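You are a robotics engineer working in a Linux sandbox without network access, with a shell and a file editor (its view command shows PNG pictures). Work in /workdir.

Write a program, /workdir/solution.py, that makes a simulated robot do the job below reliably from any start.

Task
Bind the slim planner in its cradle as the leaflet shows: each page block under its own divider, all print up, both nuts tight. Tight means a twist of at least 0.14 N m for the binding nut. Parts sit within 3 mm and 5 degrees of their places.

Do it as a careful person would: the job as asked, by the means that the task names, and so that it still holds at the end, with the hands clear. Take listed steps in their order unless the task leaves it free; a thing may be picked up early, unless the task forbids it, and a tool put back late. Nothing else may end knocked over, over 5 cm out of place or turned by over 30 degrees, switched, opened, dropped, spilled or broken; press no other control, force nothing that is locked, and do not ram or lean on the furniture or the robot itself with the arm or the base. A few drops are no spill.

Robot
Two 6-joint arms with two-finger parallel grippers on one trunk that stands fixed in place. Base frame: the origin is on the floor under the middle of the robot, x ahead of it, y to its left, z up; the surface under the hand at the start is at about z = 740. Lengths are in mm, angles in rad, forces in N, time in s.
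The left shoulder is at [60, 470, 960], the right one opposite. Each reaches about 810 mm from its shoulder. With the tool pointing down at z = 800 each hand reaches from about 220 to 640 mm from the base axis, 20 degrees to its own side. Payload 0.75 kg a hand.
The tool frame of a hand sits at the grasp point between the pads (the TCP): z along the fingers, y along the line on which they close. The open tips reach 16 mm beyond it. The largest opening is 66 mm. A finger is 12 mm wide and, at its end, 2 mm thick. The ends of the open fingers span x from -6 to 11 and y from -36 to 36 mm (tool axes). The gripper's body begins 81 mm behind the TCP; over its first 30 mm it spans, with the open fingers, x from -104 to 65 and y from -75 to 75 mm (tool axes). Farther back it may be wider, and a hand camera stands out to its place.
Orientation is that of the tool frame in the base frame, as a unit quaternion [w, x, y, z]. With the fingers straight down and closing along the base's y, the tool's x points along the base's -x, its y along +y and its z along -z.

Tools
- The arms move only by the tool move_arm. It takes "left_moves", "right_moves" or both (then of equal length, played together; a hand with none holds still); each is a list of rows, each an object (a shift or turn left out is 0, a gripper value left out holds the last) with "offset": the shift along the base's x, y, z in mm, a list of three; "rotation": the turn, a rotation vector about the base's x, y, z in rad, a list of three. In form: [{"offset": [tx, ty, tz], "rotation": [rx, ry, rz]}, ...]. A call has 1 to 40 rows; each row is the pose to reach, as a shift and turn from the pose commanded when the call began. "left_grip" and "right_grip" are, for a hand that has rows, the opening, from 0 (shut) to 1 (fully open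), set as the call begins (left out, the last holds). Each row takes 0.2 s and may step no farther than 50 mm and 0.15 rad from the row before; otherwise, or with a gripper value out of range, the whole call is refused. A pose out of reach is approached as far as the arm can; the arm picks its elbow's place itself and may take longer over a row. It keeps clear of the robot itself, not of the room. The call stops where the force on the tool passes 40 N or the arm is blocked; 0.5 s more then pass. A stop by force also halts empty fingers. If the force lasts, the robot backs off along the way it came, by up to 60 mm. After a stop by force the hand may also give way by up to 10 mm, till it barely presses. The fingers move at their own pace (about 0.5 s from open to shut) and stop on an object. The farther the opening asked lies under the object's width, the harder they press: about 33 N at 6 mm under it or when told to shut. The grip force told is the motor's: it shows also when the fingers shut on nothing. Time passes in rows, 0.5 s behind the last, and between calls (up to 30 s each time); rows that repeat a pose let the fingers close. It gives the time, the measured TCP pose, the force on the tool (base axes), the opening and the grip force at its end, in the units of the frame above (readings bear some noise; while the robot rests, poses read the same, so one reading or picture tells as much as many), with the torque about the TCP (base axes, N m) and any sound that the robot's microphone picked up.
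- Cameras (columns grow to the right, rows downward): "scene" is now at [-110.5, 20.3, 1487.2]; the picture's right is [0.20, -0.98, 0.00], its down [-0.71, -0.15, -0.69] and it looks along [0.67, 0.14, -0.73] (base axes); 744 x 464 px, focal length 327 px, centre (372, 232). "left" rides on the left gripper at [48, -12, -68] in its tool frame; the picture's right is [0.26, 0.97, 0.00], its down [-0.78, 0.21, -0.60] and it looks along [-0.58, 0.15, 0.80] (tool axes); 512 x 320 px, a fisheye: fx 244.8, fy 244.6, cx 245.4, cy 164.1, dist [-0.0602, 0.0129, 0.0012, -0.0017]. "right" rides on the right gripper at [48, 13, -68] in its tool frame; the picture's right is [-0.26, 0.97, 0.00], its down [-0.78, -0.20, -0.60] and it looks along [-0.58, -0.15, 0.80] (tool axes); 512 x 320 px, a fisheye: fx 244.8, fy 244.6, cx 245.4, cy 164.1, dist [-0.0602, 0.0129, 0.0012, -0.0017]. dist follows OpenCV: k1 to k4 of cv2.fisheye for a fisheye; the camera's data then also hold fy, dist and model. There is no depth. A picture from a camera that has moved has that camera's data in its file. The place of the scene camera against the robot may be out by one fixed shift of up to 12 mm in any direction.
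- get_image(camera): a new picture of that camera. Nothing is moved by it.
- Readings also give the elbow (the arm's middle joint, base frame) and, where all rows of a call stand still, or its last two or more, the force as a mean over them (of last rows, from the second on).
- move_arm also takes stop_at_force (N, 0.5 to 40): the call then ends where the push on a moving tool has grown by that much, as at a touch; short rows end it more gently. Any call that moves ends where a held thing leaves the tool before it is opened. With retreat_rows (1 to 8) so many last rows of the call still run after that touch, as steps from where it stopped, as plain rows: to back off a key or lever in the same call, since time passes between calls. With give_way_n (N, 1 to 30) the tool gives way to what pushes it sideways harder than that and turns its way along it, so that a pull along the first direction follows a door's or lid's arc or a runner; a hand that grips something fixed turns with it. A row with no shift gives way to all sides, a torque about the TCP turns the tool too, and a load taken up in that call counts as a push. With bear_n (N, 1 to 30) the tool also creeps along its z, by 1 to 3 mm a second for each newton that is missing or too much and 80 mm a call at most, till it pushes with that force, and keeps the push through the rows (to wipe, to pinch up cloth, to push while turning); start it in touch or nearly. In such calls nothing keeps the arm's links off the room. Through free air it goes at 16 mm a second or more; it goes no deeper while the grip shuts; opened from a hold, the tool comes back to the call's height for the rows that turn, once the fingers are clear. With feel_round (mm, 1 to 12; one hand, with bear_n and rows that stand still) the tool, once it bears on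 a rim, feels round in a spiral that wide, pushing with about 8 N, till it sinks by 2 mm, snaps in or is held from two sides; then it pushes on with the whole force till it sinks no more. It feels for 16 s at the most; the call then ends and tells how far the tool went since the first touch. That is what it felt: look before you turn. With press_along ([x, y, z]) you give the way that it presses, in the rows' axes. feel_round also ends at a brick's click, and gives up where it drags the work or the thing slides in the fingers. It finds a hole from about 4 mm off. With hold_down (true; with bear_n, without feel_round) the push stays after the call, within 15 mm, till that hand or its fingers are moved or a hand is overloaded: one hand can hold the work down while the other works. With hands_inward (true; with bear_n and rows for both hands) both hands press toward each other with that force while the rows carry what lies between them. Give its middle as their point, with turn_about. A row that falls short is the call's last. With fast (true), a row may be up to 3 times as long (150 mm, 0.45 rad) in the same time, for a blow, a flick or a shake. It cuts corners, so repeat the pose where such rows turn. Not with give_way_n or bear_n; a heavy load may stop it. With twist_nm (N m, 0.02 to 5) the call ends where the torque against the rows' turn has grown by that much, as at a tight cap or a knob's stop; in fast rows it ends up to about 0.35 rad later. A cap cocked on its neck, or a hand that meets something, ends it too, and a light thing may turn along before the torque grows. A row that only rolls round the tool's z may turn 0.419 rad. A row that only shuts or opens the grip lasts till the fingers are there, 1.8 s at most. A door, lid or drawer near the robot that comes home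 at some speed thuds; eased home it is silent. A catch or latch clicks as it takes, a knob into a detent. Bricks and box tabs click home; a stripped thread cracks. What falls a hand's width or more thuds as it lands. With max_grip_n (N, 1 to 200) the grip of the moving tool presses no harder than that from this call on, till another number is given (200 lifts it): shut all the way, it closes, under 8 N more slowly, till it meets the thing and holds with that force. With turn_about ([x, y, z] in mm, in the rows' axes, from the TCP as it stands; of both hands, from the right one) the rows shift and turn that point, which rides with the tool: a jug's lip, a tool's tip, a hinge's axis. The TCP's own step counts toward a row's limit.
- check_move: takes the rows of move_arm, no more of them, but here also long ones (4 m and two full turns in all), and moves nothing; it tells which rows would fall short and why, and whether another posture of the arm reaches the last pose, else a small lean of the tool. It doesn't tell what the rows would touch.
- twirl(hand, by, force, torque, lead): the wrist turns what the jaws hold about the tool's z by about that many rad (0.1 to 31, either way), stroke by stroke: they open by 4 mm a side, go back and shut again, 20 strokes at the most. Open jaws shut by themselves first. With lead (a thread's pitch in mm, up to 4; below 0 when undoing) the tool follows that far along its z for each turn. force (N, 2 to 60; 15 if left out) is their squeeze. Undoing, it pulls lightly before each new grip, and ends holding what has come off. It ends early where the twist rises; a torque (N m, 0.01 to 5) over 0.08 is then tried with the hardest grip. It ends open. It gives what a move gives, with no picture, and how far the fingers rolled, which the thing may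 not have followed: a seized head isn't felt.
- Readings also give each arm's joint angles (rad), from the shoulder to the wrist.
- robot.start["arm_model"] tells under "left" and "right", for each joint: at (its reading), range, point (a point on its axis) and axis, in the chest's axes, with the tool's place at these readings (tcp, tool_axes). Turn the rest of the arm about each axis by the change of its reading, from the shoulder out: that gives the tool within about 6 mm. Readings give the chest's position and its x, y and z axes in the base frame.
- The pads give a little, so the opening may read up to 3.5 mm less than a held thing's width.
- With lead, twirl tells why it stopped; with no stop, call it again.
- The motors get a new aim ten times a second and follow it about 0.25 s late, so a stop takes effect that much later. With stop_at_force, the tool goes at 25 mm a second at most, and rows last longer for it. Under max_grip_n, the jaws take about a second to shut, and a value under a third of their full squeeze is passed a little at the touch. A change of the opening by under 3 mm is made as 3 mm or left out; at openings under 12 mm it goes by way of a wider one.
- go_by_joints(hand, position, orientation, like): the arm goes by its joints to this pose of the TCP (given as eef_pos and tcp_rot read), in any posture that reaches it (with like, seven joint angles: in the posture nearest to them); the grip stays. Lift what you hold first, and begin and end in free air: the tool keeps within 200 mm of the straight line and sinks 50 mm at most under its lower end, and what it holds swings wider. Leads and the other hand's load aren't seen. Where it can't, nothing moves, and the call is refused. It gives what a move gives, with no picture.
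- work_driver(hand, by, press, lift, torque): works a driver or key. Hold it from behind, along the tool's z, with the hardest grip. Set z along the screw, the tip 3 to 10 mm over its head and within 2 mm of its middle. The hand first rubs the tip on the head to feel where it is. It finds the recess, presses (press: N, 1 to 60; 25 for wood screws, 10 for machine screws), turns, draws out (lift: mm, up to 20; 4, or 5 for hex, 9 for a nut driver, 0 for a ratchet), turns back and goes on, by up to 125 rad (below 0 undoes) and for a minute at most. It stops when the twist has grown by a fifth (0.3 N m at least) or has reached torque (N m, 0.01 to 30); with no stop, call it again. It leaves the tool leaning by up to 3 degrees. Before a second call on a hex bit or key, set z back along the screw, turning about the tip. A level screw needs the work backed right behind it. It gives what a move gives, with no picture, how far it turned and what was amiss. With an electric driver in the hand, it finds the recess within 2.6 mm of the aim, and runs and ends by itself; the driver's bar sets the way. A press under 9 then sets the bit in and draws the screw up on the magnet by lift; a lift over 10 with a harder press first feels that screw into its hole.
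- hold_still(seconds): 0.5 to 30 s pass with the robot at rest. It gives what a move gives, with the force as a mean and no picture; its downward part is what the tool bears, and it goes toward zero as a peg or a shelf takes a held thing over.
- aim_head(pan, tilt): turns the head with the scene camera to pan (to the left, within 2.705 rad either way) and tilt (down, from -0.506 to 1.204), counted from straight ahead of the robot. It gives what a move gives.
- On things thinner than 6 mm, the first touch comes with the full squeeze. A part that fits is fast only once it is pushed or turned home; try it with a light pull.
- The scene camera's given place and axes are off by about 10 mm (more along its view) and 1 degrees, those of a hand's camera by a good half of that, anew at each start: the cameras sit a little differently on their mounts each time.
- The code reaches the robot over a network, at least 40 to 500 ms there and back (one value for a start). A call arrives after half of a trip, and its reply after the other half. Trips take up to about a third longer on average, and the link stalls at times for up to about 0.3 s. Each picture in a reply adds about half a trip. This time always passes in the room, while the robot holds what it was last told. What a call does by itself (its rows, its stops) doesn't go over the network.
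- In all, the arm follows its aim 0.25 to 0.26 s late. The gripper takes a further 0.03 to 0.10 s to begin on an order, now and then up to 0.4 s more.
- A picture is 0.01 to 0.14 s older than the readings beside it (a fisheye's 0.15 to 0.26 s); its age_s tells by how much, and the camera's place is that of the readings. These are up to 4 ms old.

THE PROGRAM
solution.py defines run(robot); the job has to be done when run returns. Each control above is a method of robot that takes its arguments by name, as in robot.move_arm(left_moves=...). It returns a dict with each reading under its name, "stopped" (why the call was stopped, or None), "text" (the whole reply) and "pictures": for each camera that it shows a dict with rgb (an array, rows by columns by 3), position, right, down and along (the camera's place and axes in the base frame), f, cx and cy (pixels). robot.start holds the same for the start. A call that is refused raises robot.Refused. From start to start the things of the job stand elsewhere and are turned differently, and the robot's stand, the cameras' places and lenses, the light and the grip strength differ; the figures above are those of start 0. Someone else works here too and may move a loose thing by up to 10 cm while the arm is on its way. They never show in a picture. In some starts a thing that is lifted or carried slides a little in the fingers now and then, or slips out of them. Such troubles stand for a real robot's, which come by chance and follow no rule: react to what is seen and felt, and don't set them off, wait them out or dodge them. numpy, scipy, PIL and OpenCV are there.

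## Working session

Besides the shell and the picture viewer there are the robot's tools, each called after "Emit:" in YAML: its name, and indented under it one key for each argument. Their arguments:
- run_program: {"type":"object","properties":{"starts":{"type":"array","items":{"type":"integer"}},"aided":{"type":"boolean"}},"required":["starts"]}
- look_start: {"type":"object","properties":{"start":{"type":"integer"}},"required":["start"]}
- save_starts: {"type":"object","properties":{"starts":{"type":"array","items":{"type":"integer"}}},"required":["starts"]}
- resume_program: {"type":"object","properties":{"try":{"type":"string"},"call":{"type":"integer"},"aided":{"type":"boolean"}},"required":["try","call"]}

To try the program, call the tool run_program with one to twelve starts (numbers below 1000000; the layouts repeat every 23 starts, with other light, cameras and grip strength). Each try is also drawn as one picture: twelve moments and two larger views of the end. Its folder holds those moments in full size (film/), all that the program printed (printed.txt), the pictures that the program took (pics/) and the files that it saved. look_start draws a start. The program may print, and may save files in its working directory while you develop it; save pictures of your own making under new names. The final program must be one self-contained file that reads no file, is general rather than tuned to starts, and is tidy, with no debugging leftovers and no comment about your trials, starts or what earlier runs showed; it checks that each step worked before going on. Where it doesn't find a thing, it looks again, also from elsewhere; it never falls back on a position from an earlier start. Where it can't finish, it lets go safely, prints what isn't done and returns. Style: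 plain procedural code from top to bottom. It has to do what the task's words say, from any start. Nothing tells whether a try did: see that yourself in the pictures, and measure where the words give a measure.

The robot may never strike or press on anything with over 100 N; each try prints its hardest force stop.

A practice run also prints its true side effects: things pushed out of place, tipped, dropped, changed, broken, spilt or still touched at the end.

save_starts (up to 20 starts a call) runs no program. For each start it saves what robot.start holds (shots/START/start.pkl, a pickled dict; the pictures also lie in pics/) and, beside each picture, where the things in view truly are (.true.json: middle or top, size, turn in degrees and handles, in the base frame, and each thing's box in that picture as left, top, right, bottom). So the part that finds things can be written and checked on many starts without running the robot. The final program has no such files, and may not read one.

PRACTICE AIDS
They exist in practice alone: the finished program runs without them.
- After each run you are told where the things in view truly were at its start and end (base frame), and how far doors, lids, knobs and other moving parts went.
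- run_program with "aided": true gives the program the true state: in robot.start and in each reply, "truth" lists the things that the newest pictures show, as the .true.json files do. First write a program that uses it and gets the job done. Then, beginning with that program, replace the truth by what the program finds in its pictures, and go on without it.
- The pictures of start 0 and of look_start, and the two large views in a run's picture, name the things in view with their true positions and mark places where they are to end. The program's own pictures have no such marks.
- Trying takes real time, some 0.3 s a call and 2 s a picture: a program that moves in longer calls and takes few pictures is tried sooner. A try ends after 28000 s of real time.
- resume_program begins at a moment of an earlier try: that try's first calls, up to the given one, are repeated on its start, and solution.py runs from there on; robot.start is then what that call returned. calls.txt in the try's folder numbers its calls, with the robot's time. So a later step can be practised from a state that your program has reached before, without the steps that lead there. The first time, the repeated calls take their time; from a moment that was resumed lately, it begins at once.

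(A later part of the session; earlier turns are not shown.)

```bash
cd /workdir && cat src/f_nuts.py src/g_job.py
```

```text
# ---------------------------------------------------------------- putting the nuts on

NUT_OPENING, NUT_GRIP_N, CARRY_PITCH = 31, 22, 0.58
LEAD_IN = 5.0


def off_posts(work, places):
    return np.all([np.linalg.norm((places - post)[..., :2], axis=-1) > 6 for post in apply(work.back.pose, work.back.holes)], axis=0)


def loose_spots(work, view, middle, reach):
    """Places near middle at which a view shows what may be a loose nut: on the board or the table, or on the planner."""
    def beside(places):
        rays = (view.camera[:3, 3] - places) / (view.camera[2, 3] - places[..., 2:])
        return near_board(work, places) & ~np.any([covers(work.back, places + height * rays, 8) for height in (0, 30, 60)], axis=0)

    def on_top(places):
        return covers(work.back, places) & off_posts(work, places)

    return [spot for floor, allowed in ((work.board.pose, beside), (stack_top(work), on_top))
            for spot in brass_spots(view, np.r_[middle[:2], floor[2, 3] + NUT_HEIGHT / 2], reach, allowed)[:4]]


def nut_near(work, view, middle, reach):
    """The pose of a loose nut within reach of middle, with its z pointing up and its x downhill; or None."""
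    see_mat(view, work.board)
    note_nuts(work, view)
    for spot in loose_spots(work, view, middle, reach):
        for floor in dict.fromkeys(floor_at(work, spot + [x, y, 0]) for x, y in ((0, 0), (8, -8), (-8, 8), (8, 8))):
            pose = see_nut(view, spot, floor)
            if pose is not None and off_posts(work, pose[:3, 3]):
                axis = pose[:3, 2] * np.sign(pose[2, 2])
                lean = np.arccos(min(axis[2], 1))
                return shift(*pose[:3, 3]) @ turn('z', np.arctan2(axis[1], axis[0])) @ turn('y', lean * (lean > 0.15))
    return None


def find_nut(work):
    """Looks for a loose nut from the head and then closely; failing that, all over the board with the hands' cameras."""
    middle = work.board.pose[:3, 3]
    spots = (spot for view in head_views(work) for spot in loose_spots(work, view, middle, 500))
    for spot in itertools.chain(spots, (middle + [x, y, 0] for y in (-360, -240, -120, 120, 240, 360) for x in (-80, 100))):
        for view in close_views(work, shift(*spot)):
            nut = nut_near(work, view, spot, 90)
            if nut is not None:
                return nut
    raise Trouble('a nut is not to be found')


def nut_grips(work, nut):
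    """Ways to take a nut across its knurl with a level closing line, as (pitch, mm off its middle, the tool's pose in its axes).

    With a pitch of CARRY_PITCH against its axis it can go straight to a post; with the others it is first laid flat."""
    depth = 13.5 - 0.6 * (NUT_RADIUS * np.sin(tilt(nut)) + NUT_HEIGHT / 2 * (np.cos(tilt(nut)) - 1))
    faces = (np.eye(4), turn('y', np.pi)) if tilt(nut) > 1.2 else (np.eye(4),)
    for pitch, face, angle in itertools.product((CARRY_PITCH, 0.3, 0, -0.3, -0.6, -1.0, 1.0), faces, np.arange(36) * np.pi / 18):
        grip = face @ turn('z', angle) @ leaning(pitch)
        tool = nut @ grip
        if abs(tool[2, 1]) < 0.12 and abs(tool[2, 0]) < 0.6 and tool[2, 2] < 0:
            for aside in (0,) if pitch == CARRY_PITCH else (0, 2.5, -2.5):
                yield pitch, aside, grip @ shift(2.9 * tool[2, 0] - 3.7 + aside, 0, -0.8 * abs(aside * tool[2, 0]) - depth)


def plan_nut(work, nut):
    """The arm, pitch and grip to take a nut with: of those with the best pitch, the one that leaves most room."""
    things = [thing for thing in obstacles(work) if np.linalg.norm((thing.pose - nut)[:2, 3]) > 17 or thing.length > 24]
    things.append(box(work.board.pose @ shift(z=-1), MAT_LENGTH + 2 * BOARD_RIM, MAT_WIDTH + 2 * BOARD_RIM))
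    things = [thing for thing in things if not (covers(thing, nut[:3, 3], -3) and thing.pose[2, 3] < nut[2, 3] + 2)]
    for pitch, grips in itertools.groupby(nut_grips(work, nut), key=lambda way: way[0]):
        ways = [(room_for(arm, nut @ grip, things) - 0.4 * abs(aside), arm, grip) for _, aside, grip in grips for arm in work.arms
                if all(in_reach(arm, shift(z=z) @ nut @ grip, 0.08) for z in (0, 30)) and is_clear(nut @ grip, NUT_OPENING, things)]
        if ways:
            _, arm, grip = max(ways, key=lambda way: way[0])
            return arm, pitch, grip
    raise Trouble('no grip reaches a nut')


def room_for(arm, tool, things):
    """A mark for how much a pose can be missed by, with the fingers still clear and the joints within their range."""
    misses_clear = [is_clear(shift(*size * spoke) @ tool, NUT_OPENING, things) for size in (3, 6) for spoke in SPOKES[::7]]
    joints = joints_for(arm, tool)
    return sum(misses_clear) + 4 * min(np.min(joints - JOINT_LOW), np.min(JOINT_HIGH - joints), 0.4) - 0.3 * abs(joints[3])


def approach_nut(work):
    """Brings an open hand just over a loose nut, wherever that lies now. Gives the arm, the nut's pose, the pitch and the grip."""
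    nut = None
    for _ in range(8):
        nut = find_nut(work) if nut is None else nut
        arm, pitch, grip = plan_nut(work, nut)
        tool = nut @ grip
        open_hand(arm, NUT_OPENING + 16)
        hover(work, arm, shift(z=32) @ tool)
        for height in (14, None):
            before, nut = nut, nut_near(work, look(arm), nut[:3, 3], 20)
            if nut is None or np.linalg.norm(nut[:3, 3] - before[:3, 3]) > 8 or abs(nut[:3, 2] @ before[:3, 2]) < 0.98:
                break
            tool = shift(*nut[:3, 3] - before[:3, 3]) @ tool
            if height is None:
                return arm, nut, pitch, tool
            open_hand(arm, NUT_OPENING)
            travel(arm, shift(z=height) @ tool)
            settle(arm, shift(z=height) @ tool, (1.2, 3, 0.02, 0.05))
    raise Trouble('a nut does not stay in place')


def checked_nut(arm, held, view):
    """The pose of the held nut in the tool's axes. Seen along its bore, it shows a tilt only if that is large."""
    slips = [shift(x, 0, z) @ turn('y', pitch) for pitch in (0, -0.3, 0.3, -0.6, 0.6) for x in (0, -3, 3) for z in (0, -3)]
    fit = fit_nut(view, tool_pose(arm) @ held, [2, 0.5, 2, 0.001, 0.001, 0.001])
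    if fit.share < 0.85:
        fit = max([fit] + [fit_nut(view, tool_pose(arm) @ held @ slip, [2, 0.5, 2, 0.02, 0.1, 0.001]) for slip in slips],
                  key=lambda fit: fit.share)
    if not 15 < arm.opening < 22 or fit.share < 0.5:
        raise Trouble('the nut slipped out')
    return inverse(tool_pose(arm)) @ fit.pose


def take_nut(arm, nut, pitch, tool):
    """Grips the nut under the hand and lifts it. Gives its pose in the tool's axes, with its x toward the camera's side."""
    travel(arm, tool)
    settle(arm, tool, (1.0, 0.8, 0.015, 0.05))
    close_hand(arm, NUT_GRIP_N)
    held = shift(*apply(inverse(tool_pose(arm)), nut[:3, 3]) * [1, 0, 1]) @ inverse(leaning(pitch))
    rise(arm, tool_pose(arm)[2, 3] + 25)
    return checked_nut(arm, held, look(arm))


def lay_flat(work, arm, held, pitch):
    """Lays the held nut down flat on a free patch of the board that the arm reaches well."""
    things = obstacles(work) + work.nuts
    places = [work.board.pose[:3, 3] + [x, arm.side * y, 0] for x in (40, 20, 60, 0) for y in (250, 170, 300, 210)]
    for place, angle in itertools.product(places, (0.5, -0.5, 0.9, -0.9)):
        tool = turn('z', bearing(arm, shift(*place)) + angle + np.pi * (pitch < 0)) @ leaning(np.clip(pitch, -0.6, 0.6))
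        rest_tilt = tilt(tool @ held)
        height = NUT_RADIUS * np.sin(rest_tilt) + NUT_HEIGHT / 2 * np.cos(rest_tilt) + 1
        tool = shift(*place + [0, 0, height] - (tool @ held)[:3, 3]) @ tool
        if in_reach(arm, tool) and is_clear(tool, NUT_OPENING, things) and not any(covers(thing, place, 24) for thing in things):
            hover(work, arm, shift(z=20) @ tool)
            travel(arm, tool, step=6)
            settle(arm, tool, (3, 1.2, 0.03, 0.1))
            open_hand(arm, NUT_OPENING)
            return rise(arm)
    raise Trouble('there is no room to lay a nut down')


def dip(arm, held, touch):
    """Lines the held nut up over the pose touch and lowers it lightly past that. Gives its hold, and a view of it."""
    above = up_the_arc(arm, touch, 5)
    travel(arm, shift(z=18) @ above @ inverse(held), step=8)
    travel(arm, shift(z=2) @ above @ inverse(held), step=4)
    for _ in range(3):
        settle(arm, above, (0.35, 1.5, 0.025, 0.1), held, 25, on_arc=True)
        before, held = held, checked_nut(arm, held, look(arm))
        if np.linalg.norm((tool_pose(arm) @ (held - before))[:2, 3]) < 0.4:
            break
    lower_by_shoulder(arm, (tool_pose(arm) @ held - touch)[2, 3] + LEAD_IN + 2)
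    view = look(arm)
    return checked_nut(arm, held, view), view


def carry_turn(arm, tip):
    return turn('z', bearing(arm, tip) + 0.45 * arm.side)


def start_on_post(work, arm, held, tip):
    """Dips the held nut over a post, at slightly different places, until the tip is in its bore; then lets go."""
    for x, y in ((0, 0), (-1.2, 0), (1.2, 0), (0, -1.1), (0, 1.1), (-2.3, 0), (2.3, 0)):
        touch = tip @ carry_turn(arm, tip) @ shift(x, y, NUT_HEIGHT / 2)
        if not in_reach(arm, shift(z=25) @ touch @ inverse(held), 0.06) or not 0.2 < np.pi - tilt(held) < 0.85:
            raise Trouble('the nut has slid in the fingers')
        hover(work, arm, shift(z=30) @ touch @ inverse(held))
        held, view = dip(arm, checked_nut(arm, held, look(arm)), touch)
        nut = tool_pose(arm) @ held
        sunk = (touch - nut)[2, 3]
        if DEBUG: print('   dip', (x, y), (nut - tip)[:3, 3], round(tip_in_bore(view, nut), 2), held[:3, 3], round(np.degrees(tilt(nut))))
        if sunk > (1.2 if tip_in_bore(view, nut) > 0.6 else 3.5) and np.linalg.norm((tip - nut)[:2, 3]) < 3:
            return open_hand(arm, NUT_OPENING)
        lower_by_shoulder(arm, -12)
    raise Trouble('the nut does not go onto the post')


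def nut_on_post(view, tip):
    """The middle of the nut that a view shows on a post, or None."""
    guesses = [tip @ shift(x, y, z) for z in (1, -4) for x, y in ((0, 0), (2, 0), (-2, 0), (0, 2), (0, -2))]
    fit = max((fit_nut(view, guess, [1.5, 1.5, 2, 0.002, 0.002, 0.001]) for guess in guesses), key=lambda fit: fit.share)
    off = fit.pose[:3, 3] - tip[:3, 3]
    if DEBUG: print('   on post', off.round(1), round(fit.share, 2), round(nut_likeness(view, fit.pose), 2))
    return shift(*fit.pose[:3, 3]) if fit.share > 0.55 and nut_likeness(view, fit.pose) > 0.4 and np.hypot(*off[:2]) < 4.5 else None


def bare_tip(work, arm, post):
    """The tip of a post as seen from where this hand brings a nut to it, or None if a nut is on it."""
    tip = tip_of(arm, post)
    open_hand(arm, NUT_OPENING + 16)
    for height in (26, 50, 36):
        hover(work, arm, tip @ carry_turn(arm, tip) @ shift(z=height) @ leaning(CARRY_PITCH) @ shift(-2, 0, -13))
        view = look(arm)
        if nut_on_post(view, tip) is not None:
            return None
        if see_tip(view, tip) is not None:
            return see_tip(view, tip)
    raise Trouble('a post is not to be seen')


def put_nut_on(work, post):
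    """Fetches a loose nut and sets it on a post, unless one is there."""
    arm = work.arms[1]
    for _ in range(TRIES):
        try:
            tip, seen_by = bare_tip(work, arm, post), arm
            if tip is None:
                return
            arm, nut, pitch, tool = approach_nut(work)
            if pitch != CARRY_PITCH:
                lay_flat(work, arm, take_nut(arm, nut, pitch, tool), pitch)
            elif arm is seen_by:
                start_on_post(work, arm, take_nut(arm, nut, pitch, tool), tip)
        except Trouble as trouble:
            recover(work, trouble)
    raise Trouble('a nut could not be put on its post')


# ---------------------------------------------------------------- tightening the nuts
# No hand reaches the far post with its fingers upright. So the fingers lean, and swing round the post with the nut between them.

TURN_PITCH, TURN_POINT = 0.52, (4.5, 0.0, 15.0)
TURN_GRIP_N, TIGHT_NM, RUN_DOWN = 25, 0.21, 36.0


def turning_pose(arm, nut, angle):
    return nut @ turn('z', bearing(arm, nut) + np.pi + angle) @ leaning(-TURN_PITCH) @ shift(*np.negative(TURN_POINT))


def widest_swing(arm, nut):
    """How far the hand can swing round a nut to either side."""
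    return max((swing for swing in np.arange(0, 1.26, 0.05)
                if all(in_reach(arm, turning_pose(arm, nut @ shift(z=z), side * swing), 0.17) for side in (-1, 1) for z in (-6, 20))), default=0)


def swing_round(arm, nut, start, end):
    angles = np.linspace(start, end, int(abs(end - start) / 0.135) + 2)[1:]
    follow(arm, [joints_within_reach(arm, turning_pose(arm, nut, angle)) for angle in angles])


def twists_on_swing(arm, nut, swing, stops):
    """Swings the hand clockwise round a nut. Gives the twist (N m) about the post as read at so many stops on the way."""
    twists, angles = [], np.linspace(swing, -swing, stops + 1)
    for start, end in zip(angles, angles[1:]):
        swing_round(arm, nut, start, end)
        twists.append(-np.dot(arm.reply[arm.name + '_wrist_torque'], tool_pose(arm)[:3, 2]) / np.cos(TURN_PITCH))
    return np.array(twists)


def stroke(arm, nut, swing, force, stops):
    """Grips the nut, turns it by one swing of the hand, lets go and swings back. Gives the twists that were read."""
    settle(arm, turning_pose(arm, nut, swing), (1.2, 1.3, 0.025, 0.1), tries=15)
    set_grip(arm, 0, force, wait=5)
    if not 15 < arm.opening < 22:
        raise Trouble('the fingers missed the nut')
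    twists = twists_on_swing(arm, nut, swing, stops)
    open_hand(arm, NUT_OPENING)
    swing_round(arm, nut, -swing, swing)
    return twists


def screw_down(work, post):
    """Runs the nut on a post down and turns it until it slips in the fingers at a twist well over what counts as tight."""
    arm = max(work.arms, key=lambda arm: widest_swing(arm, tip_of(arm, work.back.holes[1])))
    tip = tip_of(arm, post)
    swing, nut, peaks = widest_swing(arm, tip), shift(z=-2) @ tip, []
    open_hand(arm, NUT_OPENING)
    hover(work, arm, shift(z=18) @ turning_pose(arm, tip, swing))
    idle = np.median(twists_on_swing(arm, shift(z=18) @ tip, swing, 5))
    swing_round(arm, shift(z=18) @ tip, -swing, swing)
    for count in range(int(RUN_DOWN / swing) + 6):
        if count % 3 == 0:
            seen = nut_on_post(look(arm), tip)
            nut = nut if seen is None else seen
        if count == 0:
            travel(arm, turning_pose(arm, nut, swing), step=6)
        nearly_down = peaks or nut[2, 3] < tip[2, 3] - 3.8 or 2 * swing * count > RUN_DOWN
        twists = stroke(arm, nut, swing, TURN_GRIP_N + 6 * (len(peaks) > 3), int(swing / 0.11) if nearly_down or count == 0 else 1) - idle
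        if DEBUG: print('   stroke', count, round(idle, 2), twists.max().round(2), end=';')
        peaks += [twists.max()] * int(twists.max() > 0.7 * TIGHT_NM)
        if np.sum(np.greater(peaks, TIGHT_NM)) >= 2:
            break
    else:
        raise Trouble('a nut does not get tight')
    seen = nut_on_post(look(arm), tip)
    rise(arm)
    if (nut if seen is None else seen)[2, 3] > tip[2, 3] - 1.2:
        raise Trouble('a nut binds before it is down on the cover')


# ---------------------------------------------------------------- the job

def prepare(work):
    get_ready(work)
    for arm in work.arms:
        see_planner(work, arm)


def tighten(work, post):
    try:
        screw_down(work, post)
    except Trouble as trouble:
        recover(work, trouble)
        put_nut_on(work, post)
        screw_down(work, post)


def persist(work, step, *things):
    """Does a step, and begins it anew up to twice if it goes wrong."""
    for _ in range(2):
        try:
            return step(work, *things)
        except Trouble as trouble:
            recover(work, trouble)
    return step(work, *things)


def bind_planner(work):
    """Does the leaflet's steps in their order, and strikes each off the list of what is left."""
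    persist(work, prepare)
    for sheet in list(work.loose):
        bind_sheet(work, sheet)
        work.left.remove(sheet.name)
    posts = work.back.holes[::-1]
    for post in posts:
        put_nut_on(work, post)
    work.left.remove('putting the nuts on')
    for post in [*posts, posts[0]]:
        persist(work, tighten, post)
    work.left.remove('tightening the nuts')


def run(robot):
    work = SimpleNamespace(robot=robot, arms=[make_arm(robot, name) for name in ('left', 'right')], bound=[], nuts=[],
                           left=[sheet.name for sheet in leaflet_order()[1:]] + ['putting the nuts on', 'tightening the nuts'])
    try:
        bind_planner(work)
        print('The planner is bound.')
    except Trouble as trouble:
        print(f'Stopped: {trouble}. Not done: {", ".join(work.left)}.')
    for arm in work.arms:
        let_go(work, arm)
        try:
            park(arm)
        except Trouble as trouble:
            print(f'The hand stays where it is: {trouble}.')
```

```bash
cd /workdir && cat src/d_setup.py src/e_sheets.py | head -c 29000
```

```text
# ---------------------------------------------------------------- getting to know the place

TABLE_Z, MAT_Z, SHEET_Z = 740.0, 749.0, 762.0
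MAT_LENGTH, MAT_WIDTH, BOARD_RIM = 750.0, 290.0, 5.0
TRAVEL_Z = 875.0
LOOSE = [10, 10, 10, 0.1, 0.1, 0.1]


def resting_pose(arm):
    return shift(390, 420 * arm.side, 950) @ turn('z', 0.4 * arm.side) @ leaning(0.2)


def overview(robot, pan=0.0, tilt_down=0.85):
    """A view from the head."""
    robot.aim_head(pan=pan, tilt=tilt_down)
    picture = robot.get_image(camera='scene')['pictures']['scene']
    camera = shift(*picture['position'])
    camera[:3, :3] = Rotation.from_matrix(np.c_[picture['right'], picture['down'], picture['along']]).as_matrix()
    return make_view(picture, camera)


def find_board(view):
    """The binding board's mat, as the largest dark patch that the table surrounds."""
    x, y = np.meshgrid(np.arange(240, 900, 2.0), np.arange(-560, 560, 2.0), indexing='ij')
    places = np.stack([x, y, 0 * x + MAT_Z], axis=-1)
    light = sample(view.rgb[..., 0] + view.rgb[..., 1], project(view, apply(inverse(view.camera), places)))
    dark = cv2.morphologyEx(np.uint8(light < 0.55 * np.percentile(light, 70)), cv2.MORPH_OPEN, np.ones((3, 3)))
    count, labels = cv2.connectedComponents(dark, connectivity=4)
    sizes = np.bincount(labels.ravel(), minlength=count)
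    sizes[np.r_[0, labels[0], labels[-1], labels[:, 0], labels[:, -1]]] = 0
    if sizes.max() < 12000:
        return None
    middle, size, angle = cv2.minAreaRect(np.float32(places[labels == sizes.argmax()][:, :2]))
    angle = np.radians(angle if size[0] > size[1] else angle + 90)
    return SimpleNamespace(pose=shift(*middle, MAT_Z) @ turn('z', angle), length=MAT_LENGTH, width=MAT_WIDTH)


def find_layout(robot, sheets):
    """Gives the board and sets the sheets' rough poses, from the head's camera."""
    for pan, tilt_down in ((0, 0.85), (0.15, 0.75), (-0.15, 0.95), (0, 0.7)):
        view = overview(robot, pan, tilt_down)
        board, found = find_board(view), []
        for sheet in sheets if board else []:
            sheet.pose, score = search(view, sheet, at_height(board.pose, SHEET_Z), 420, np.pi, lambda places: covers(
                board, places, 25) & ~np.any([covers(other, places) for other in found], axis=0))
            if score > 0.45:
                found.append(sheet)
        if len(found) == len(sheets):
            return board
    raise Trouble('the board with all its sheets is not to be seen')


def study_fingers(arm):
    """Looks at the fingers against the bare table, to learn how the camera sits."""
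    for x, y in ((290, 330), (300, 450), (280, 240)):
        travel(arm, shift(x, y * arm.side, 840) @ turn('z', np.pi) @ leaning(0.43))
        views = []
        for opening in (28, 46, FULL_OPENING):
            set_grip(arm, opening)
            views.append(look(arm))
        if fit_mount(arm, views):
            return
    raise Trouble(f'the {arm.name} camera does not show its fingers')


def reachable(arm, tool, spare=0.12):
    """The pose, drawn toward the shoulder as far as it takes to be within reach, or None."""
    inward = (arm.shoulder - tool[:3, 3]) * [1, 1, 0]
    poses = (shift(*inward * distance / np.linalg.norm(inward)) @ tool for distance in range(0, 240, 3))
    return next((pose for pose in poses if in_reach(arm, pose, spare)), None)


def bearing(arm, pose):
    """The direction from the shoulder to a pose."""
    return np.arctan2(*(pose[:3, 3] - arm.shoulder)[1::-1])


def viewpoint(arm, pose, pitch, roll, yaw):
    """A tool pose whose camera stands over a place, or as near to that as the arm reaches."""
    tool = turn('z', bearing(arm, pose) + arm.side * yaw) @ leaning(pitch, arm.side * roll)
    return reachable(arm, at_height(shift(*pose[:3, 3] - (tool @ arm.mount)[:3, 3] * 0.7) @ tool, TRAVEL_Z - 10))


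def survey(arm, sheets):
    """Views of the sheets on this arm's side, with the wrist held in varied ways."""
    near = sorted(sheets, key=lambda sheet: np.linalg.norm(sheet.pose[:3, 3] - arm.shoulder))[:7]
    near.sort(key=lambda sheet: -arm.side * sheet.pose[1, 3])
    holds = itertools.cycle([(0.55, 0.1, 0.6), (0.15, -0.15, 0.5), (0.4, 0.2, 1.0), (0.55, -0.2, 0.5), (0.25, 0.1, 1.2)])
    views = []
    for sheet, hold in zip(near + near[::-1], holds):
        tool = viewpoint(arm, sheet.pose, *hold)
        if tool is not None:
            travel(arm, tool)
            views.append(look(arm))
    return views


def learn_from(views, arms, sheets):
    """Finds the sheets in the survey's views and calibrates on them; tells whether that worked."""
    for reach, sigma in ((60, LOOSE), (24, LOOSE), (10, np.multiply(LOOSE, 0.3))):
        sightings = [(view, sheet, sight(view, sheet, sheet.pose, reach, 0.15, sigma)) for view in views for sheet in sheets
                     if np.linalg.norm((sheet.pose[:3, 3] - view.camera[:3, 3])[:2]) < 160]
        sightings = [sighting for sighting in sightings if sighting[2]]
        for sheet in sheets:
            if any(seen is sheet and np.cos(heading(fit.pose) - heading(sheet.pose)) < 0 for _, seen, fit in sightings):
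                sheet.pose = sheet.pose @ turn('z', np.pi)
        sightings = [(view, sheet, fit) for view, sheet, fit in sightings if np.cos(heading(fit.pose) - heading(sheet.pose)) > 0]
        errors = calibrate(arms, sheets, sightings)
        if DEBUG: DEBUG(sightings, errors)
    return min(sum(view.arm is arm for view, _, _ in sightings) for arm in arms) >= 8 and np.median(np.abs(errors)) < 1.5
DEBUG = None


def get_ready(work):
    """Finds the board and the sheets, and calibrates both arms on them."""
    sheets, views = leaflet_order(), []
    for arm in work.arms:
        jump(arm, shift(330, 400 * arm.side, 950) @ turn('z', np.pi) @ leaning(0))
    work.board = find_layout(work.robot, sheets)
    for arm in work.arms:
        study_fingers(arm)
        travel(arm, at_height(tool_pose(arm), 920))
        views += survey(arm, sheets)
        travel(arm, resting_pose(arm))
    rough = np.mean([sheet.pose[:3, 3] for sheet in sheets], axis=0)
    if not learn_from(views, work.arms, sheets):
        raise Trouble('the arms could not be calibrated')
    work.head_fix = shift(*(np.mean([sheet.pose[:3, 3] for sheet in sheets], axis=0) - rough))
    work.board.pose = work.head_fix @ work.board.pose
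    work.back, work.loose = sheets[0], sheets[1:]
    work.rests = [sheet.pose @ shift(z=-sheet.thickness) for sheet in work.loose]


# ---------------------------------------------------------------- keeping clear

FINGER_TIP = np.array([0.0, 0.0, 16.0])
FINGER_POINTS = np.array([[x, y, z] for z, xs, ys in ((16, (-3, 4, 10), (0, 3)), (6, (-6, 3, 11), (0, 7)), (-8, (-10, 2, 14), (1, 13)),
                                                      (-24, (-15, 2, 18), (2, 20))) for x in xs for y in ys])
BODY_POINTS = np.array([[x, y, -81] for x in np.linspace(-104, 65, 12) for y in np.linspace(-75, 75, 11)])


def box(pose, length, width):
    """Something in the way that reaches up to its pose."""
    return SimpleNamespace(pose=pose, length=length, width=width)


def stack_top(work):
    return work.back.pose @ shift(z=sum(sheet.thickness for sheet in work.bound))


def tip_of(arm, post):
    """Where this arm finds the tip of a post; seen from above, things seem a little higher than they are."""
    return shift(*apply(arm.planner, post + [0, 0, POST_HEIGHT - 1.3]))


def obstacles(work, but=None):
    things = [box(work.back.pose @ shift(z=3), 174, 80), box(stack_top(work), 156, 68)]
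    things += [box(work.back.pose @ shift(*post + [0, 0, POST_HEIGHT]), 16, 16) for post in work.back.holes]
    things += [box(rest @ shift(x), 8, 40) for rest in work.rests for x in (-35, 35)]
    things += [nut for nut in work.nuts if nut is not but]
    return things + [box(sheet.pose, sheet.length, sheet.width + 8 * bool(sheet.tab)) for sheet in work.loose if sheet is not but]


def floor_at(work, place):
    """The height of what lies under a place: the stack, the board or the table."""
    if covers(work.back, place):
        return stack_top(work)[2, 3]
    return work.board.pose[2, 3] - (0 if covers(work.board, place, BOARD_RIM) else MAT_Z - TABLE_Z)


def note_nuts(work, view):
    """Brings the list of loose nuts up to date for the ground under a hand's camera."""
    middle, taken = at_height(view.camera, work.board.pose[2, 3] + NUT_HEIGHT)[:3, 3], obstacles(work)
    spots = brass_spots(view, middle, 100, lambda places: near_board(work, places) & ~np.any(
        [covers(thing, places, 3) for thing in taken if not any(thing is nut for nut in work.nuts)], axis=0))
    hidden = [nut for nut in work.nuts if np.abs(nut.pose[:3, 3] - middle).max() > 90
              or sample(view.clear, project(view, apply(inverse(view.camera), nut.pose[None, :3, 3])))[0] < 1]
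    poses = [see_nut(view, spot, floor_at(work, spot)) for spot in spots[:4]]
    seen = [box(shift(*pose[:3, 3] + [0, 0, NUT_HEIGHT / 2]), 24, 24) for pose in poses if pose is not None]
    work.nuts = seen + [nut for nut in hidden if not any(covers(other, nut.pose[:3, 3]) for other in seen)]


def is_clear(tool, opening, things):
    """Whether the fingers and the gripper's body keep off these things and off the board."""
    fingers = FINGER_POINTS + [0, opening / 2, 0]
    body = apply(tool, BODY_POINTS)
    points = np.r_[apply(tool, np.r_[fingers, fingers * [1, -1, 1]]), body - [0, 0, 4]]
    return body[:, 2].min() > MAT_Z + 10 and not any(
        np.any(covers(thing, points, 1.0) & (apply(inverse(thing.pose), points)[:, 2] < 0)) for thing in things)


def rise(arm, height=TRAVEL_Z):
    if tool_pose(arm)[2, 3] < height - 8:
        travel(arm, reachable(arm, at_height(tool_pose(arm), height), 0.03))


def hover(work, arm, tool):
    """Goes to a pose from above, once the other arm is out of the way."""
    for other in work.arms:
        if other is not arm:
            park(other)
    if np.linalg.norm(gap(tool, tool_pose(arm))[:2]) > 25 or np.linalg.norm(gap(tool, tool_pose(arm))[3:]) > 0.3:
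        rise(arm)
        travel(arm, reachable(arm, at_height(tool, max(TRAVEL_Z, tool[2, 3])), 0.03))
    travel(arm, reachable(arm, tool, 0.03))


def park(arm):
    if np.linalg.norm(gap(resting_pose(arm), tool_pose(arm))[:3]) > 40:
        rise(arm)
        travel(arm, resting_pose(arm))


def open_hand(arm, opening):
    set_grip(arm, opening)
    arm.source = None


def close_hand(arm, force):
    set_grip(arm, 0, force, wait=6)
    arm.source = tool_pose(arm)


def let_go(work, arm):
    """Puts what the hand may still hold back where it came from, and lifts the open hand clear."""
    for _ in range(3):
        try:
            if arm.source is not None and arm.opening > 5:
                rise(arm)
                jump(arm, reachable(arm, tool_pose(arm)))
                hover(work, arm, shift(z=3) @ arm.source)
            open_hand(arm, max(arm.opening + 10, 30))
            rise(arm)
            return jump(arm, reachable(arm, tool_pose(arm)))
        except Trouble as trouble:
            print(f'While letting go: {trouble}.')


def recover(work, trouble):
    print(f'Trying again: {trouble}.')
    for arm in work.arms:
        let_go(work, arm)


def lower_by_shoulder(arm, drop):
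    """Lowers the tool by the shoulder alone, which keeps it on its arc more truly than any other move."""
    move_joints(arm, np.array([0, drop / -jacobian(arm, arm.joints + arm.zero, tool_pose(arm)[:3, 3])[2, 1], 0, 0, 0, 0]))


def up_the_arc(arm, pose, height):
    """The pose from which lower_by_shoulder leads to this one."""
    arc = jacobian(arm, arm.joints + arm.zero, pose[:3, 3])[:3, 1]
    return shift(*arc / arc[2] * height) @ pose


# ---------------------------------------------------------------- handling the sheets

LYING = [6, 6, 2, 0.003, 0.003, 0.1]
IN_HAND = [4, 1.5, 3, 0.03, 0.08, 0.02]
SHEET_GRIP_N = 14
TRIES = 12


def seat(work, sheet, planner):
    """Where the sheet belongs on top of the stack, with the back cover at the pose planner."""
    return planner @ shift(*work.back.holes[0] - sheet.holes[0] + [0, 0, sheet.thickness]) @ inverse(work.back.pose) @ stack_top(work)


def edge_grips(sheet, room):
    """Ways to take a sheet by its long edges, the best first, as the tool's pose in the sheet's axes.

    The fingertips can go down by room mm from its face."""
    options = itertools.product((1, -1), (6, 13, -4, -14, -24, -34, -44, -52, -60, 24, 36), (0.52, 0.58, 0.35, 0.15),
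                                (0, 0.04, -0.04, 0.08, -0.08, 0.12, -0.12))
    grips = []
    for way, x, pitch, roll in sorted(options, key=lambda o: abs(o[1] - 4) + 40 * abs(o[2] - 0.52) + 300 * abs(o[3])):
        depth = min(max(sheet.thickness + 2.5, 5.5) + 25 * abs(roll), max(room - 2 - 33 * abs(roll), sheet.thickness * (roll == 0)))
        on_tab = sheet.tab is not None and -14 - TAB_LENGTH / 2 < x - way * sheet.tab < 10 + TAB_LENGTH / 2
        if not on_tab and (roll == 0 or depth - 30 * abs(roll) > 3.5):
            grips.append(turn('z', np.pi * (way < 0)) @ shift(x, 0, -depth) @ leaning(pitch, roll) @ shift(*-FINGER_TIP))
    return grips


def ways_to_take(work, sheet, pose):
    """The arms and grips with which the sheet can be taken at this pose."""
    things = obstacles(work, sheet)
    arms = sorted(work.arms, key=lambda arm: np.linalg.norm(pose[:3, 3] - arm.shoulder))
    for grip in edge_grips(sheet, pose[2, 3] - floor_at(work, pose[:3, 3])):
        for arm in arms:
            if in_reach(arm, pose @ grip, 0.04) and is_clear(pose @ grip, FULL_OPENING, things):
                yield arm, grip


def suits_posts(work, arm, sheet, grip, most_roll=0.03):
    """Whether a sheet in this grip can be put over the posts."""
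    tool = seat(work, sheet, work.back.pose) @ grip
    return (abs(grip[2, 1]) < most_roll and abs(apply(grip, FINGER_TIP)[0]) < 26 and grip[0, 0] > 0.82
            and in_reach(arm, tool, 0.08) and in_reach(arm, at_height(tool, TRAVEL_Z), 0.08))


def free_rests(work, sheet):
    """The poses in which the sheet could lie on rests that nothing else takes up, and be bound from there."""
    others = [thing for thing in work.loose + work.nuts if thing is not sheet]
    poses = [rest @ turn('z', angle) @ shift(z=sheet.thickness) for rest in work.rests for angle in (0, np.pi)
             if not any(covers(box(rest, 200, 100), thing.pose[:3, 3]) for thing in others)]
    return [pose for pose in poses if np.linalg.norm(pose[:3, 3] - sheet.pose[:3, 3]) > 1
            and any(suits_posts(work, arm, sheet, grip) for arm, grip in itertools.islice(ways_to_take(work, sheet, pose), 12))]


def best_rest(work, arm, sheet, grip, rests):
    """The one of these rests to which this grip carries the sheet with the least motion, or None."""
    things, start = obstacles(work, sheet), joints_for(arm, sheet.pose @ grip)
    rests = [rest for rest in rests if in_reach(arm, rest @ grip) and is_clear(rest @ grip, FULL_OPENING, things)]
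    return min(rests, key=lambda rest: np.abs(joints_for(arm, rest @ grip) - (arm.joints if start is None else start)).sum(), default=None)


def plan_move(work, sheet):
    """The arm and grip to take a sheet with, and the rest to bring it to first if it cannot go straight to the posts."""
    ways = list(ways_to_take(work, sheet, sheet.pose))
    for arm, grip in ways:
        if suits_posts(work, arm, sheet, grip):
            return arm, grip, None
    rests = free_rests(work, sheet)
    for arm, grip in ways:
        rest = best_rest(work, arm, sheet, grip, rests)
        if rest is not None:
            return arm, grip, rest
    raise Trouble(f'no grip reaches the {sheet.name}')


def see_lying(view, sheet, guess, reach, swing, allowed=None):
    """The pose of a sheet that lies level or, failing that, aslant; None if it is not seen."""
    level_fit, free_fit = (sight(view, sheet, guess, reach, swing, sigma, allowed) for sigma in (LYING, LOOSE))
    if free_fit and (not level_fit or tilt(free_fit.pose) > 0.03 or abs(free_fit.pose[2, 3] - level_fit.pose[2, 3]) > 2):
        return free_fit.pose
    return level_fit and level(level_fit.pose)


def near_board(work, places):
    """Which places lie on or near the board, short of the leaflet behind it."""
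    x, y, _ = np.moveaxis(places - work.board.pose[:3, 3], -1, 0)
    return covers(work.board, places, 130) & ((x < work.board.width / 2 + 30) | (np.abs(y) > 270))


def head_views(work):
    """Views from the head in several directions, with the arms out of the way."""
    for pan, tilt_down in ((0, 0.85), (-0.25, 0.95), (0.25, 0.95)):
        for arm in work.arms:
            park(arm)
        view = overview(work.robot, pan, tilt_down)
        view.camera = work.head_fix @ view.camera
        yield view


def close_views(work, pose):
    """Views of a place from two sides, by the nearer hand."""
    arm = min(work.arms, key=lambda arm: np.linalg.norm(pose[:3, 3] - arm.shoulder))
    open_hand(arm, FULL_OPENING)
    for tool in (viewpoint(arm, pose, 0.5, 0, yaw) for yaw in (0.6, -0.6)):
        if tool is not None:
            hover(work, arm, tool)
            yield look(arm)


def relocate(work, sheet):
    """Looks for a sheet from the head, and then closely."""
    def allowed(places):
        return near_board(work, places)

    for view in head_views(work):
        guesses = [search(view, sheet, at_height(work.board.pose, SHEET_Z), 450, np.pi, allowed),
                   search(view, sheet, work.back.pose @ shift(z=POST_HEIGHT - 10), 60, np.pi, allowed)]
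        for pose, score in sorted(guesses, key=lambda guess: -guess[1]):
            for close in close_views(work, pose) if score > 0.3 else ():
                for height in (0, -10, 10):
                    found = see_lying(close, sheet, shift(z=height) @ pose, 50, np.pi, allowed)
                    if found is not None:
                        sheet.pose = found
                        return
    raise Trouble(f'the {sheet.name} is not to be found')


def approach(work, sheet):
    """Brings an open hand just over the sheet, wherever that lies now. Gives the plan for moving it."""
    for _ in range(6):
        arm, grip, rest = plan_move(work, sheet)
        if arm.opening < FULL_OPENING - 2:
            open_hand(arm, FULL_OPENING)
        hover(work, arm, shift(z=45) @ sheet.pose @ grip)
        for height in (14, None):
            view = look(arm)
            found = see_lying(view, sheet, sheet.pose, 24, 0.3)
            if found is None:
                relocate(work, sheet)
                break
            moved, sheet.pose = np.linalg.norm(gap(found, sheet.pose) * [1, 1, 1, 80, 80, 80]) > 10, found
            note_nuts(work, view)
            if moved or not is_clear(sheet.pose @ grip, FULL_OPENING, work.nuts):
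                break
            if height is None:
                return arm, grip, rest
            above = reachable(arm, shift(z=height) @ sheet.pose @ grip, 0)
            travel(arm, above)
            settle(arm, above, (1.2, 4, 0.02, 0.02))
    raise Trouble(f'the {sheet.name} does not stay in place')


def see_held(arm, sheet, held):
    """The pose of the held sheet in the tool's axes, or None if the hand has lost it."""
    view = look(arm)
    guess = tool_pose(arm) @ held
    if abs(arm.opening - sheet.width) > 5:
        return None
    fit = fit_sheet(view, sheet, guess, IN_HAND, (7, 4, 3, 2))
    if fit.share < 0.8:
        slips = [shift(x, 0, z) @ turn('y', pitch) for x in (0, -7, 7) for z in (0, -4) for pitch in (0, -0.15, 0.15, -0.35, 0.35)]
        fit = max((fit_sheet(view, sheet, guess @ slip, IN_HAND) for slip in slips), key=lambda fit: fit.share + 0.3 * fit.holes)
    return inverse(tool_pose(arm)) @ fit.pose if fit.share > 0.55 else None


def take(arm, sheet, grip):
    """Grips the sheet under the hand and lifts it. Gives its pose in the tool's axes."""
    travel(arm, sheet.pose @ grip)
    settle(arm, sheet.pose @ grip, (1.3, 1.0, 0.015, 0.02))
    close_hand(arm, SHEET_GRIP_N)
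    if abs(arm.opening - sheet.width) > 3:
        raise Trouble(f'the fingers did not get the {sheet.name} by its edges')
    held = inverse(tool_pose(arm)) @ sheet.pose
    rise(arm, tool_pose(arm)[2, 3] + 30)
    return checked_hold(arm, sheet, held)


def checked_hold(arm, sheet, held):
    held = see_held(arm, sheet, held)
    if held is None:
        raise Trouble(f'the {sheet.name} slipped out')
    return held


def lay_down(work, arm, sheet, grip, held, rest):
    """Lays the held sheet on a pair of rests and lets go."""
    hover(work, arm, shift(z=35) @ rest @ grip)
    held = checked_hold(arm, sheet, held)
    tool = reachable(arm, shift(*(rest[:3, 3] - (rest @ grip @ held)[:3, 3]) * [1, 1, 0]) @ rest @ grip, 0)
    for height, tolerance in ((12, (2, 4, 0.03, 0.03)), (1.5, (2.5, 1.5, 0.03, 0.03))):
        travel(arm, shift(z=height) @ tool)
        settle(arm, shift(z=height) @ tool, tolerance, tries=5)
    open_hand(arm, FULL_OPENING)
    sheet.pose = at_height(level(tool_pose(arm) @ held), rest[2, 3])
    rise(arm, tool_pose(arm)[2, 3] + 45)


def see_planner(work, arm):
    """Keeps where this arm finds the back cover from the poses in which it puts sheets on."""
    found = []
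    for x, y, z in ((0, 3, 0), (6, -3, 10)):
        hover(work, arm, work.back.pose @ shift(x, y, POST_HEIGHT + 8 + z) @ leaning(0.52) @ shift(*-FINGER_TIP))
        fit = sight(look(arm), work.back, work.back.pose, 12, 0.1, [4, 4, 1, 0.002, 0.002, 0.05])
        if fit:
            found.append(gap(level(fit.pose), work.back.pose))
    if not found:
        raise Trouble('the back cover is not seen in its cradle')
    change = np.mean(found, axis=0)
    arm.planner = shift(*change[:3]) @ work.back.pose @ turn('z', change[5])


def start_on_posts(arm, sheet, held, tips):
    """Lines the holes up over the posts' tips and dips the sheet. Gives its hold, and whether it went on."""
    holes = shift(0, sheet.holes[0, 1], -sheet.thickness)
    above = up_the_arc(arm, tips, 7)
    for _ in range(4):
        travel(arm, above @ inverse(held @ holes))
        settle(arm, above, (0.5, 2.5, 0.015, 0.008), held @ holes, 25, on_arc=True)
        before, held = held, checked_hold(arm, sheet, held)
        if np.abs(apply(held, sheet.holes) - apply(before, sheet.holes)).max() < 0.9:
            break
    for _ in range(3):
        height = (tool_pose(arm) @ held @ holes)[2, 3] - tips[2, 3]
        if height > -5:
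            lower_by_shoulder(arm, height + 7)
    held = checked_hold(arm, sheet, held)
    ends = apply(inverse(tips) @ tool_pose(arm) @ held, sheet.holes - [0, 0, sheet.thickness])
    return held, ends[:, 2].max() < -3 and np.abs(ends[:, 1]).max() < 4 and abs(ends[:, 0].mean()) < 4


def lower_on_posts(arm, sheet, held, place):
    """Lowers a sheet that is on the posts until the fingertips are near the stack or it catches, and lets go."""
    arm.source, start = None, held
    for _ in range(7):
        height = (tool_pose(arm) @ held)[2, 3] - place[2, 3]
        release = max(0, -apply(inverse(held), FINGER_TIP)[2] - sheet.thickness) + 2
        if height < release + 2:
            break
        travel(arm, shift(z=max(release, height - 11)) @ place @ inverse(start), step=4)
        held = see_held(arm, sheet, held) if height > release + 11 else held
        if held is None or tilt(inverse(start) @ held) > 0.09:
            break
    open_hand(arm, FULL_OPENING)


def thread(work, arm, sheet, held):
    """Puts the held sheet over both posts and lowers it."""
    place, holes = seat(work, sheet, arm.planner), shift(0, sheet.holes[0, 1], -sheet.thickness)
    tips = at_height(place @ holes, tip_of(arm, work.back.holes[0])[2, 3])
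    for x, y in ((0, 0), (0, 0), (1, 0), (-1, 0), (0, 1), (0, -1)):
        hover(work, arm, shift(z=25) @ tips @ inverse(held @ holes))
        held = checked_hold(arm, sheet, held)
        if not suits_posts(work, arm, sheet, inverse(held), 0.08):
            raise Trouble(f'the {sheet.name} has slid in the fingers')
        held, started = start_on_posts(arm, sheet, held, tips @ shift(x, y))
        if started:
            sheet.pose = place
            return lower_on_posts(arm, sheet, held, place)
    raise Trouble(f'the {sheet.name} does not go over the posts')


def shows_on_stack(work, arm, sheet):
    """Whether the sheet, rather than the one before it, is seen in its place on the posts."""
    place, before = seat(work, sheet, arm.planner), ([work.back] + work.bound)[-1]
    if arm.opening < FULL_OPENING - 2:
        open_hand(arm, FULL_OPENING)
    hover(work, arm, at_height(place, arm.planner[2, 3] + POST_HEIGHT + 22) @ shift(6) @ leaning(0.52) @ shift(*-FINGER_TIP))
    view = look(arm)
    pose, score = max((search(view, sheet, shift(z=z) @ place, 12, 0.13) for z in (0, 8, 16, 26)), key=lambda found: found[1])
    off = gap(pose, place)
    if DEBUG: print('   on stack', sheet.name, off[[0, 1, 2, 5]], round(score, 2), round(search(view, before, stack_top(work), 8, 0)[1], 2), end=' ')
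    return score > max(0.3, search(view, before, stack_top(work), 8, 0)[1]) and np.hypot(*off[:2]) < 7 and abs(off[5]) < 0.1


def press_down(work, arm, place):
    """Presses the top sheet down with the shut fingers between the posts. Tells whether it then lies as low as place."""
    tool = place @ shift(0, 15) @ leaning(0.35) @ shift(0, 0, -FINGER_TIP[2])
    hover(work, arm, at_height(tool, tip_of(arm, work.back.holes[0])[2, 3] + 36))
    set_grip(arm, 0)
    travel(arm, shift(z=-3) @ tool, step=5)
    for _ in range(3):
        before = tool_pose(arm)[2, 3]
        lower_by_shoulder(arm, 4)
        height = tool_pose(arm)[2, 3] - tool[2, 3]
        if before - tool_pose(arm)[2, 3] < 1.5 and height < 2.5:
            break
    if DEBUG: print('   touch', round(height, 1))
    rise(arm)
    return height < 2.5


def bind_sheet(work, sheet):
    """Brings a sheet onto the stack, by way of a nearer rest if need be."""
    brought_by = None
    for _ in range(TRIES):
        try:
            if brought_by and shows_on_stack(work, brought_by, sheet):
                if press_down(work, brought_by, seat(work, sheet, brought_by.planner)):
                    work.loose.remove(sheet)
                    work.bound.append(sheet)
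                    return
                raise Trouble(f'the {sheet.name} hangs on the posts')
            brought_by = None
            arm, grip, rest = approach(work, sheet)
            held = take(arm, sheet, grip)
            if rest is None:
                brought_by = arm
                thread(work, arm, sheet, held)
            else:
                lay_down(work, arm, sheet, grip, held, rest)
        except Trouble as trouble:
            recover(work, trouble)
    raise Trouble(f'the {sheet.name} could not be put on the posts')
```

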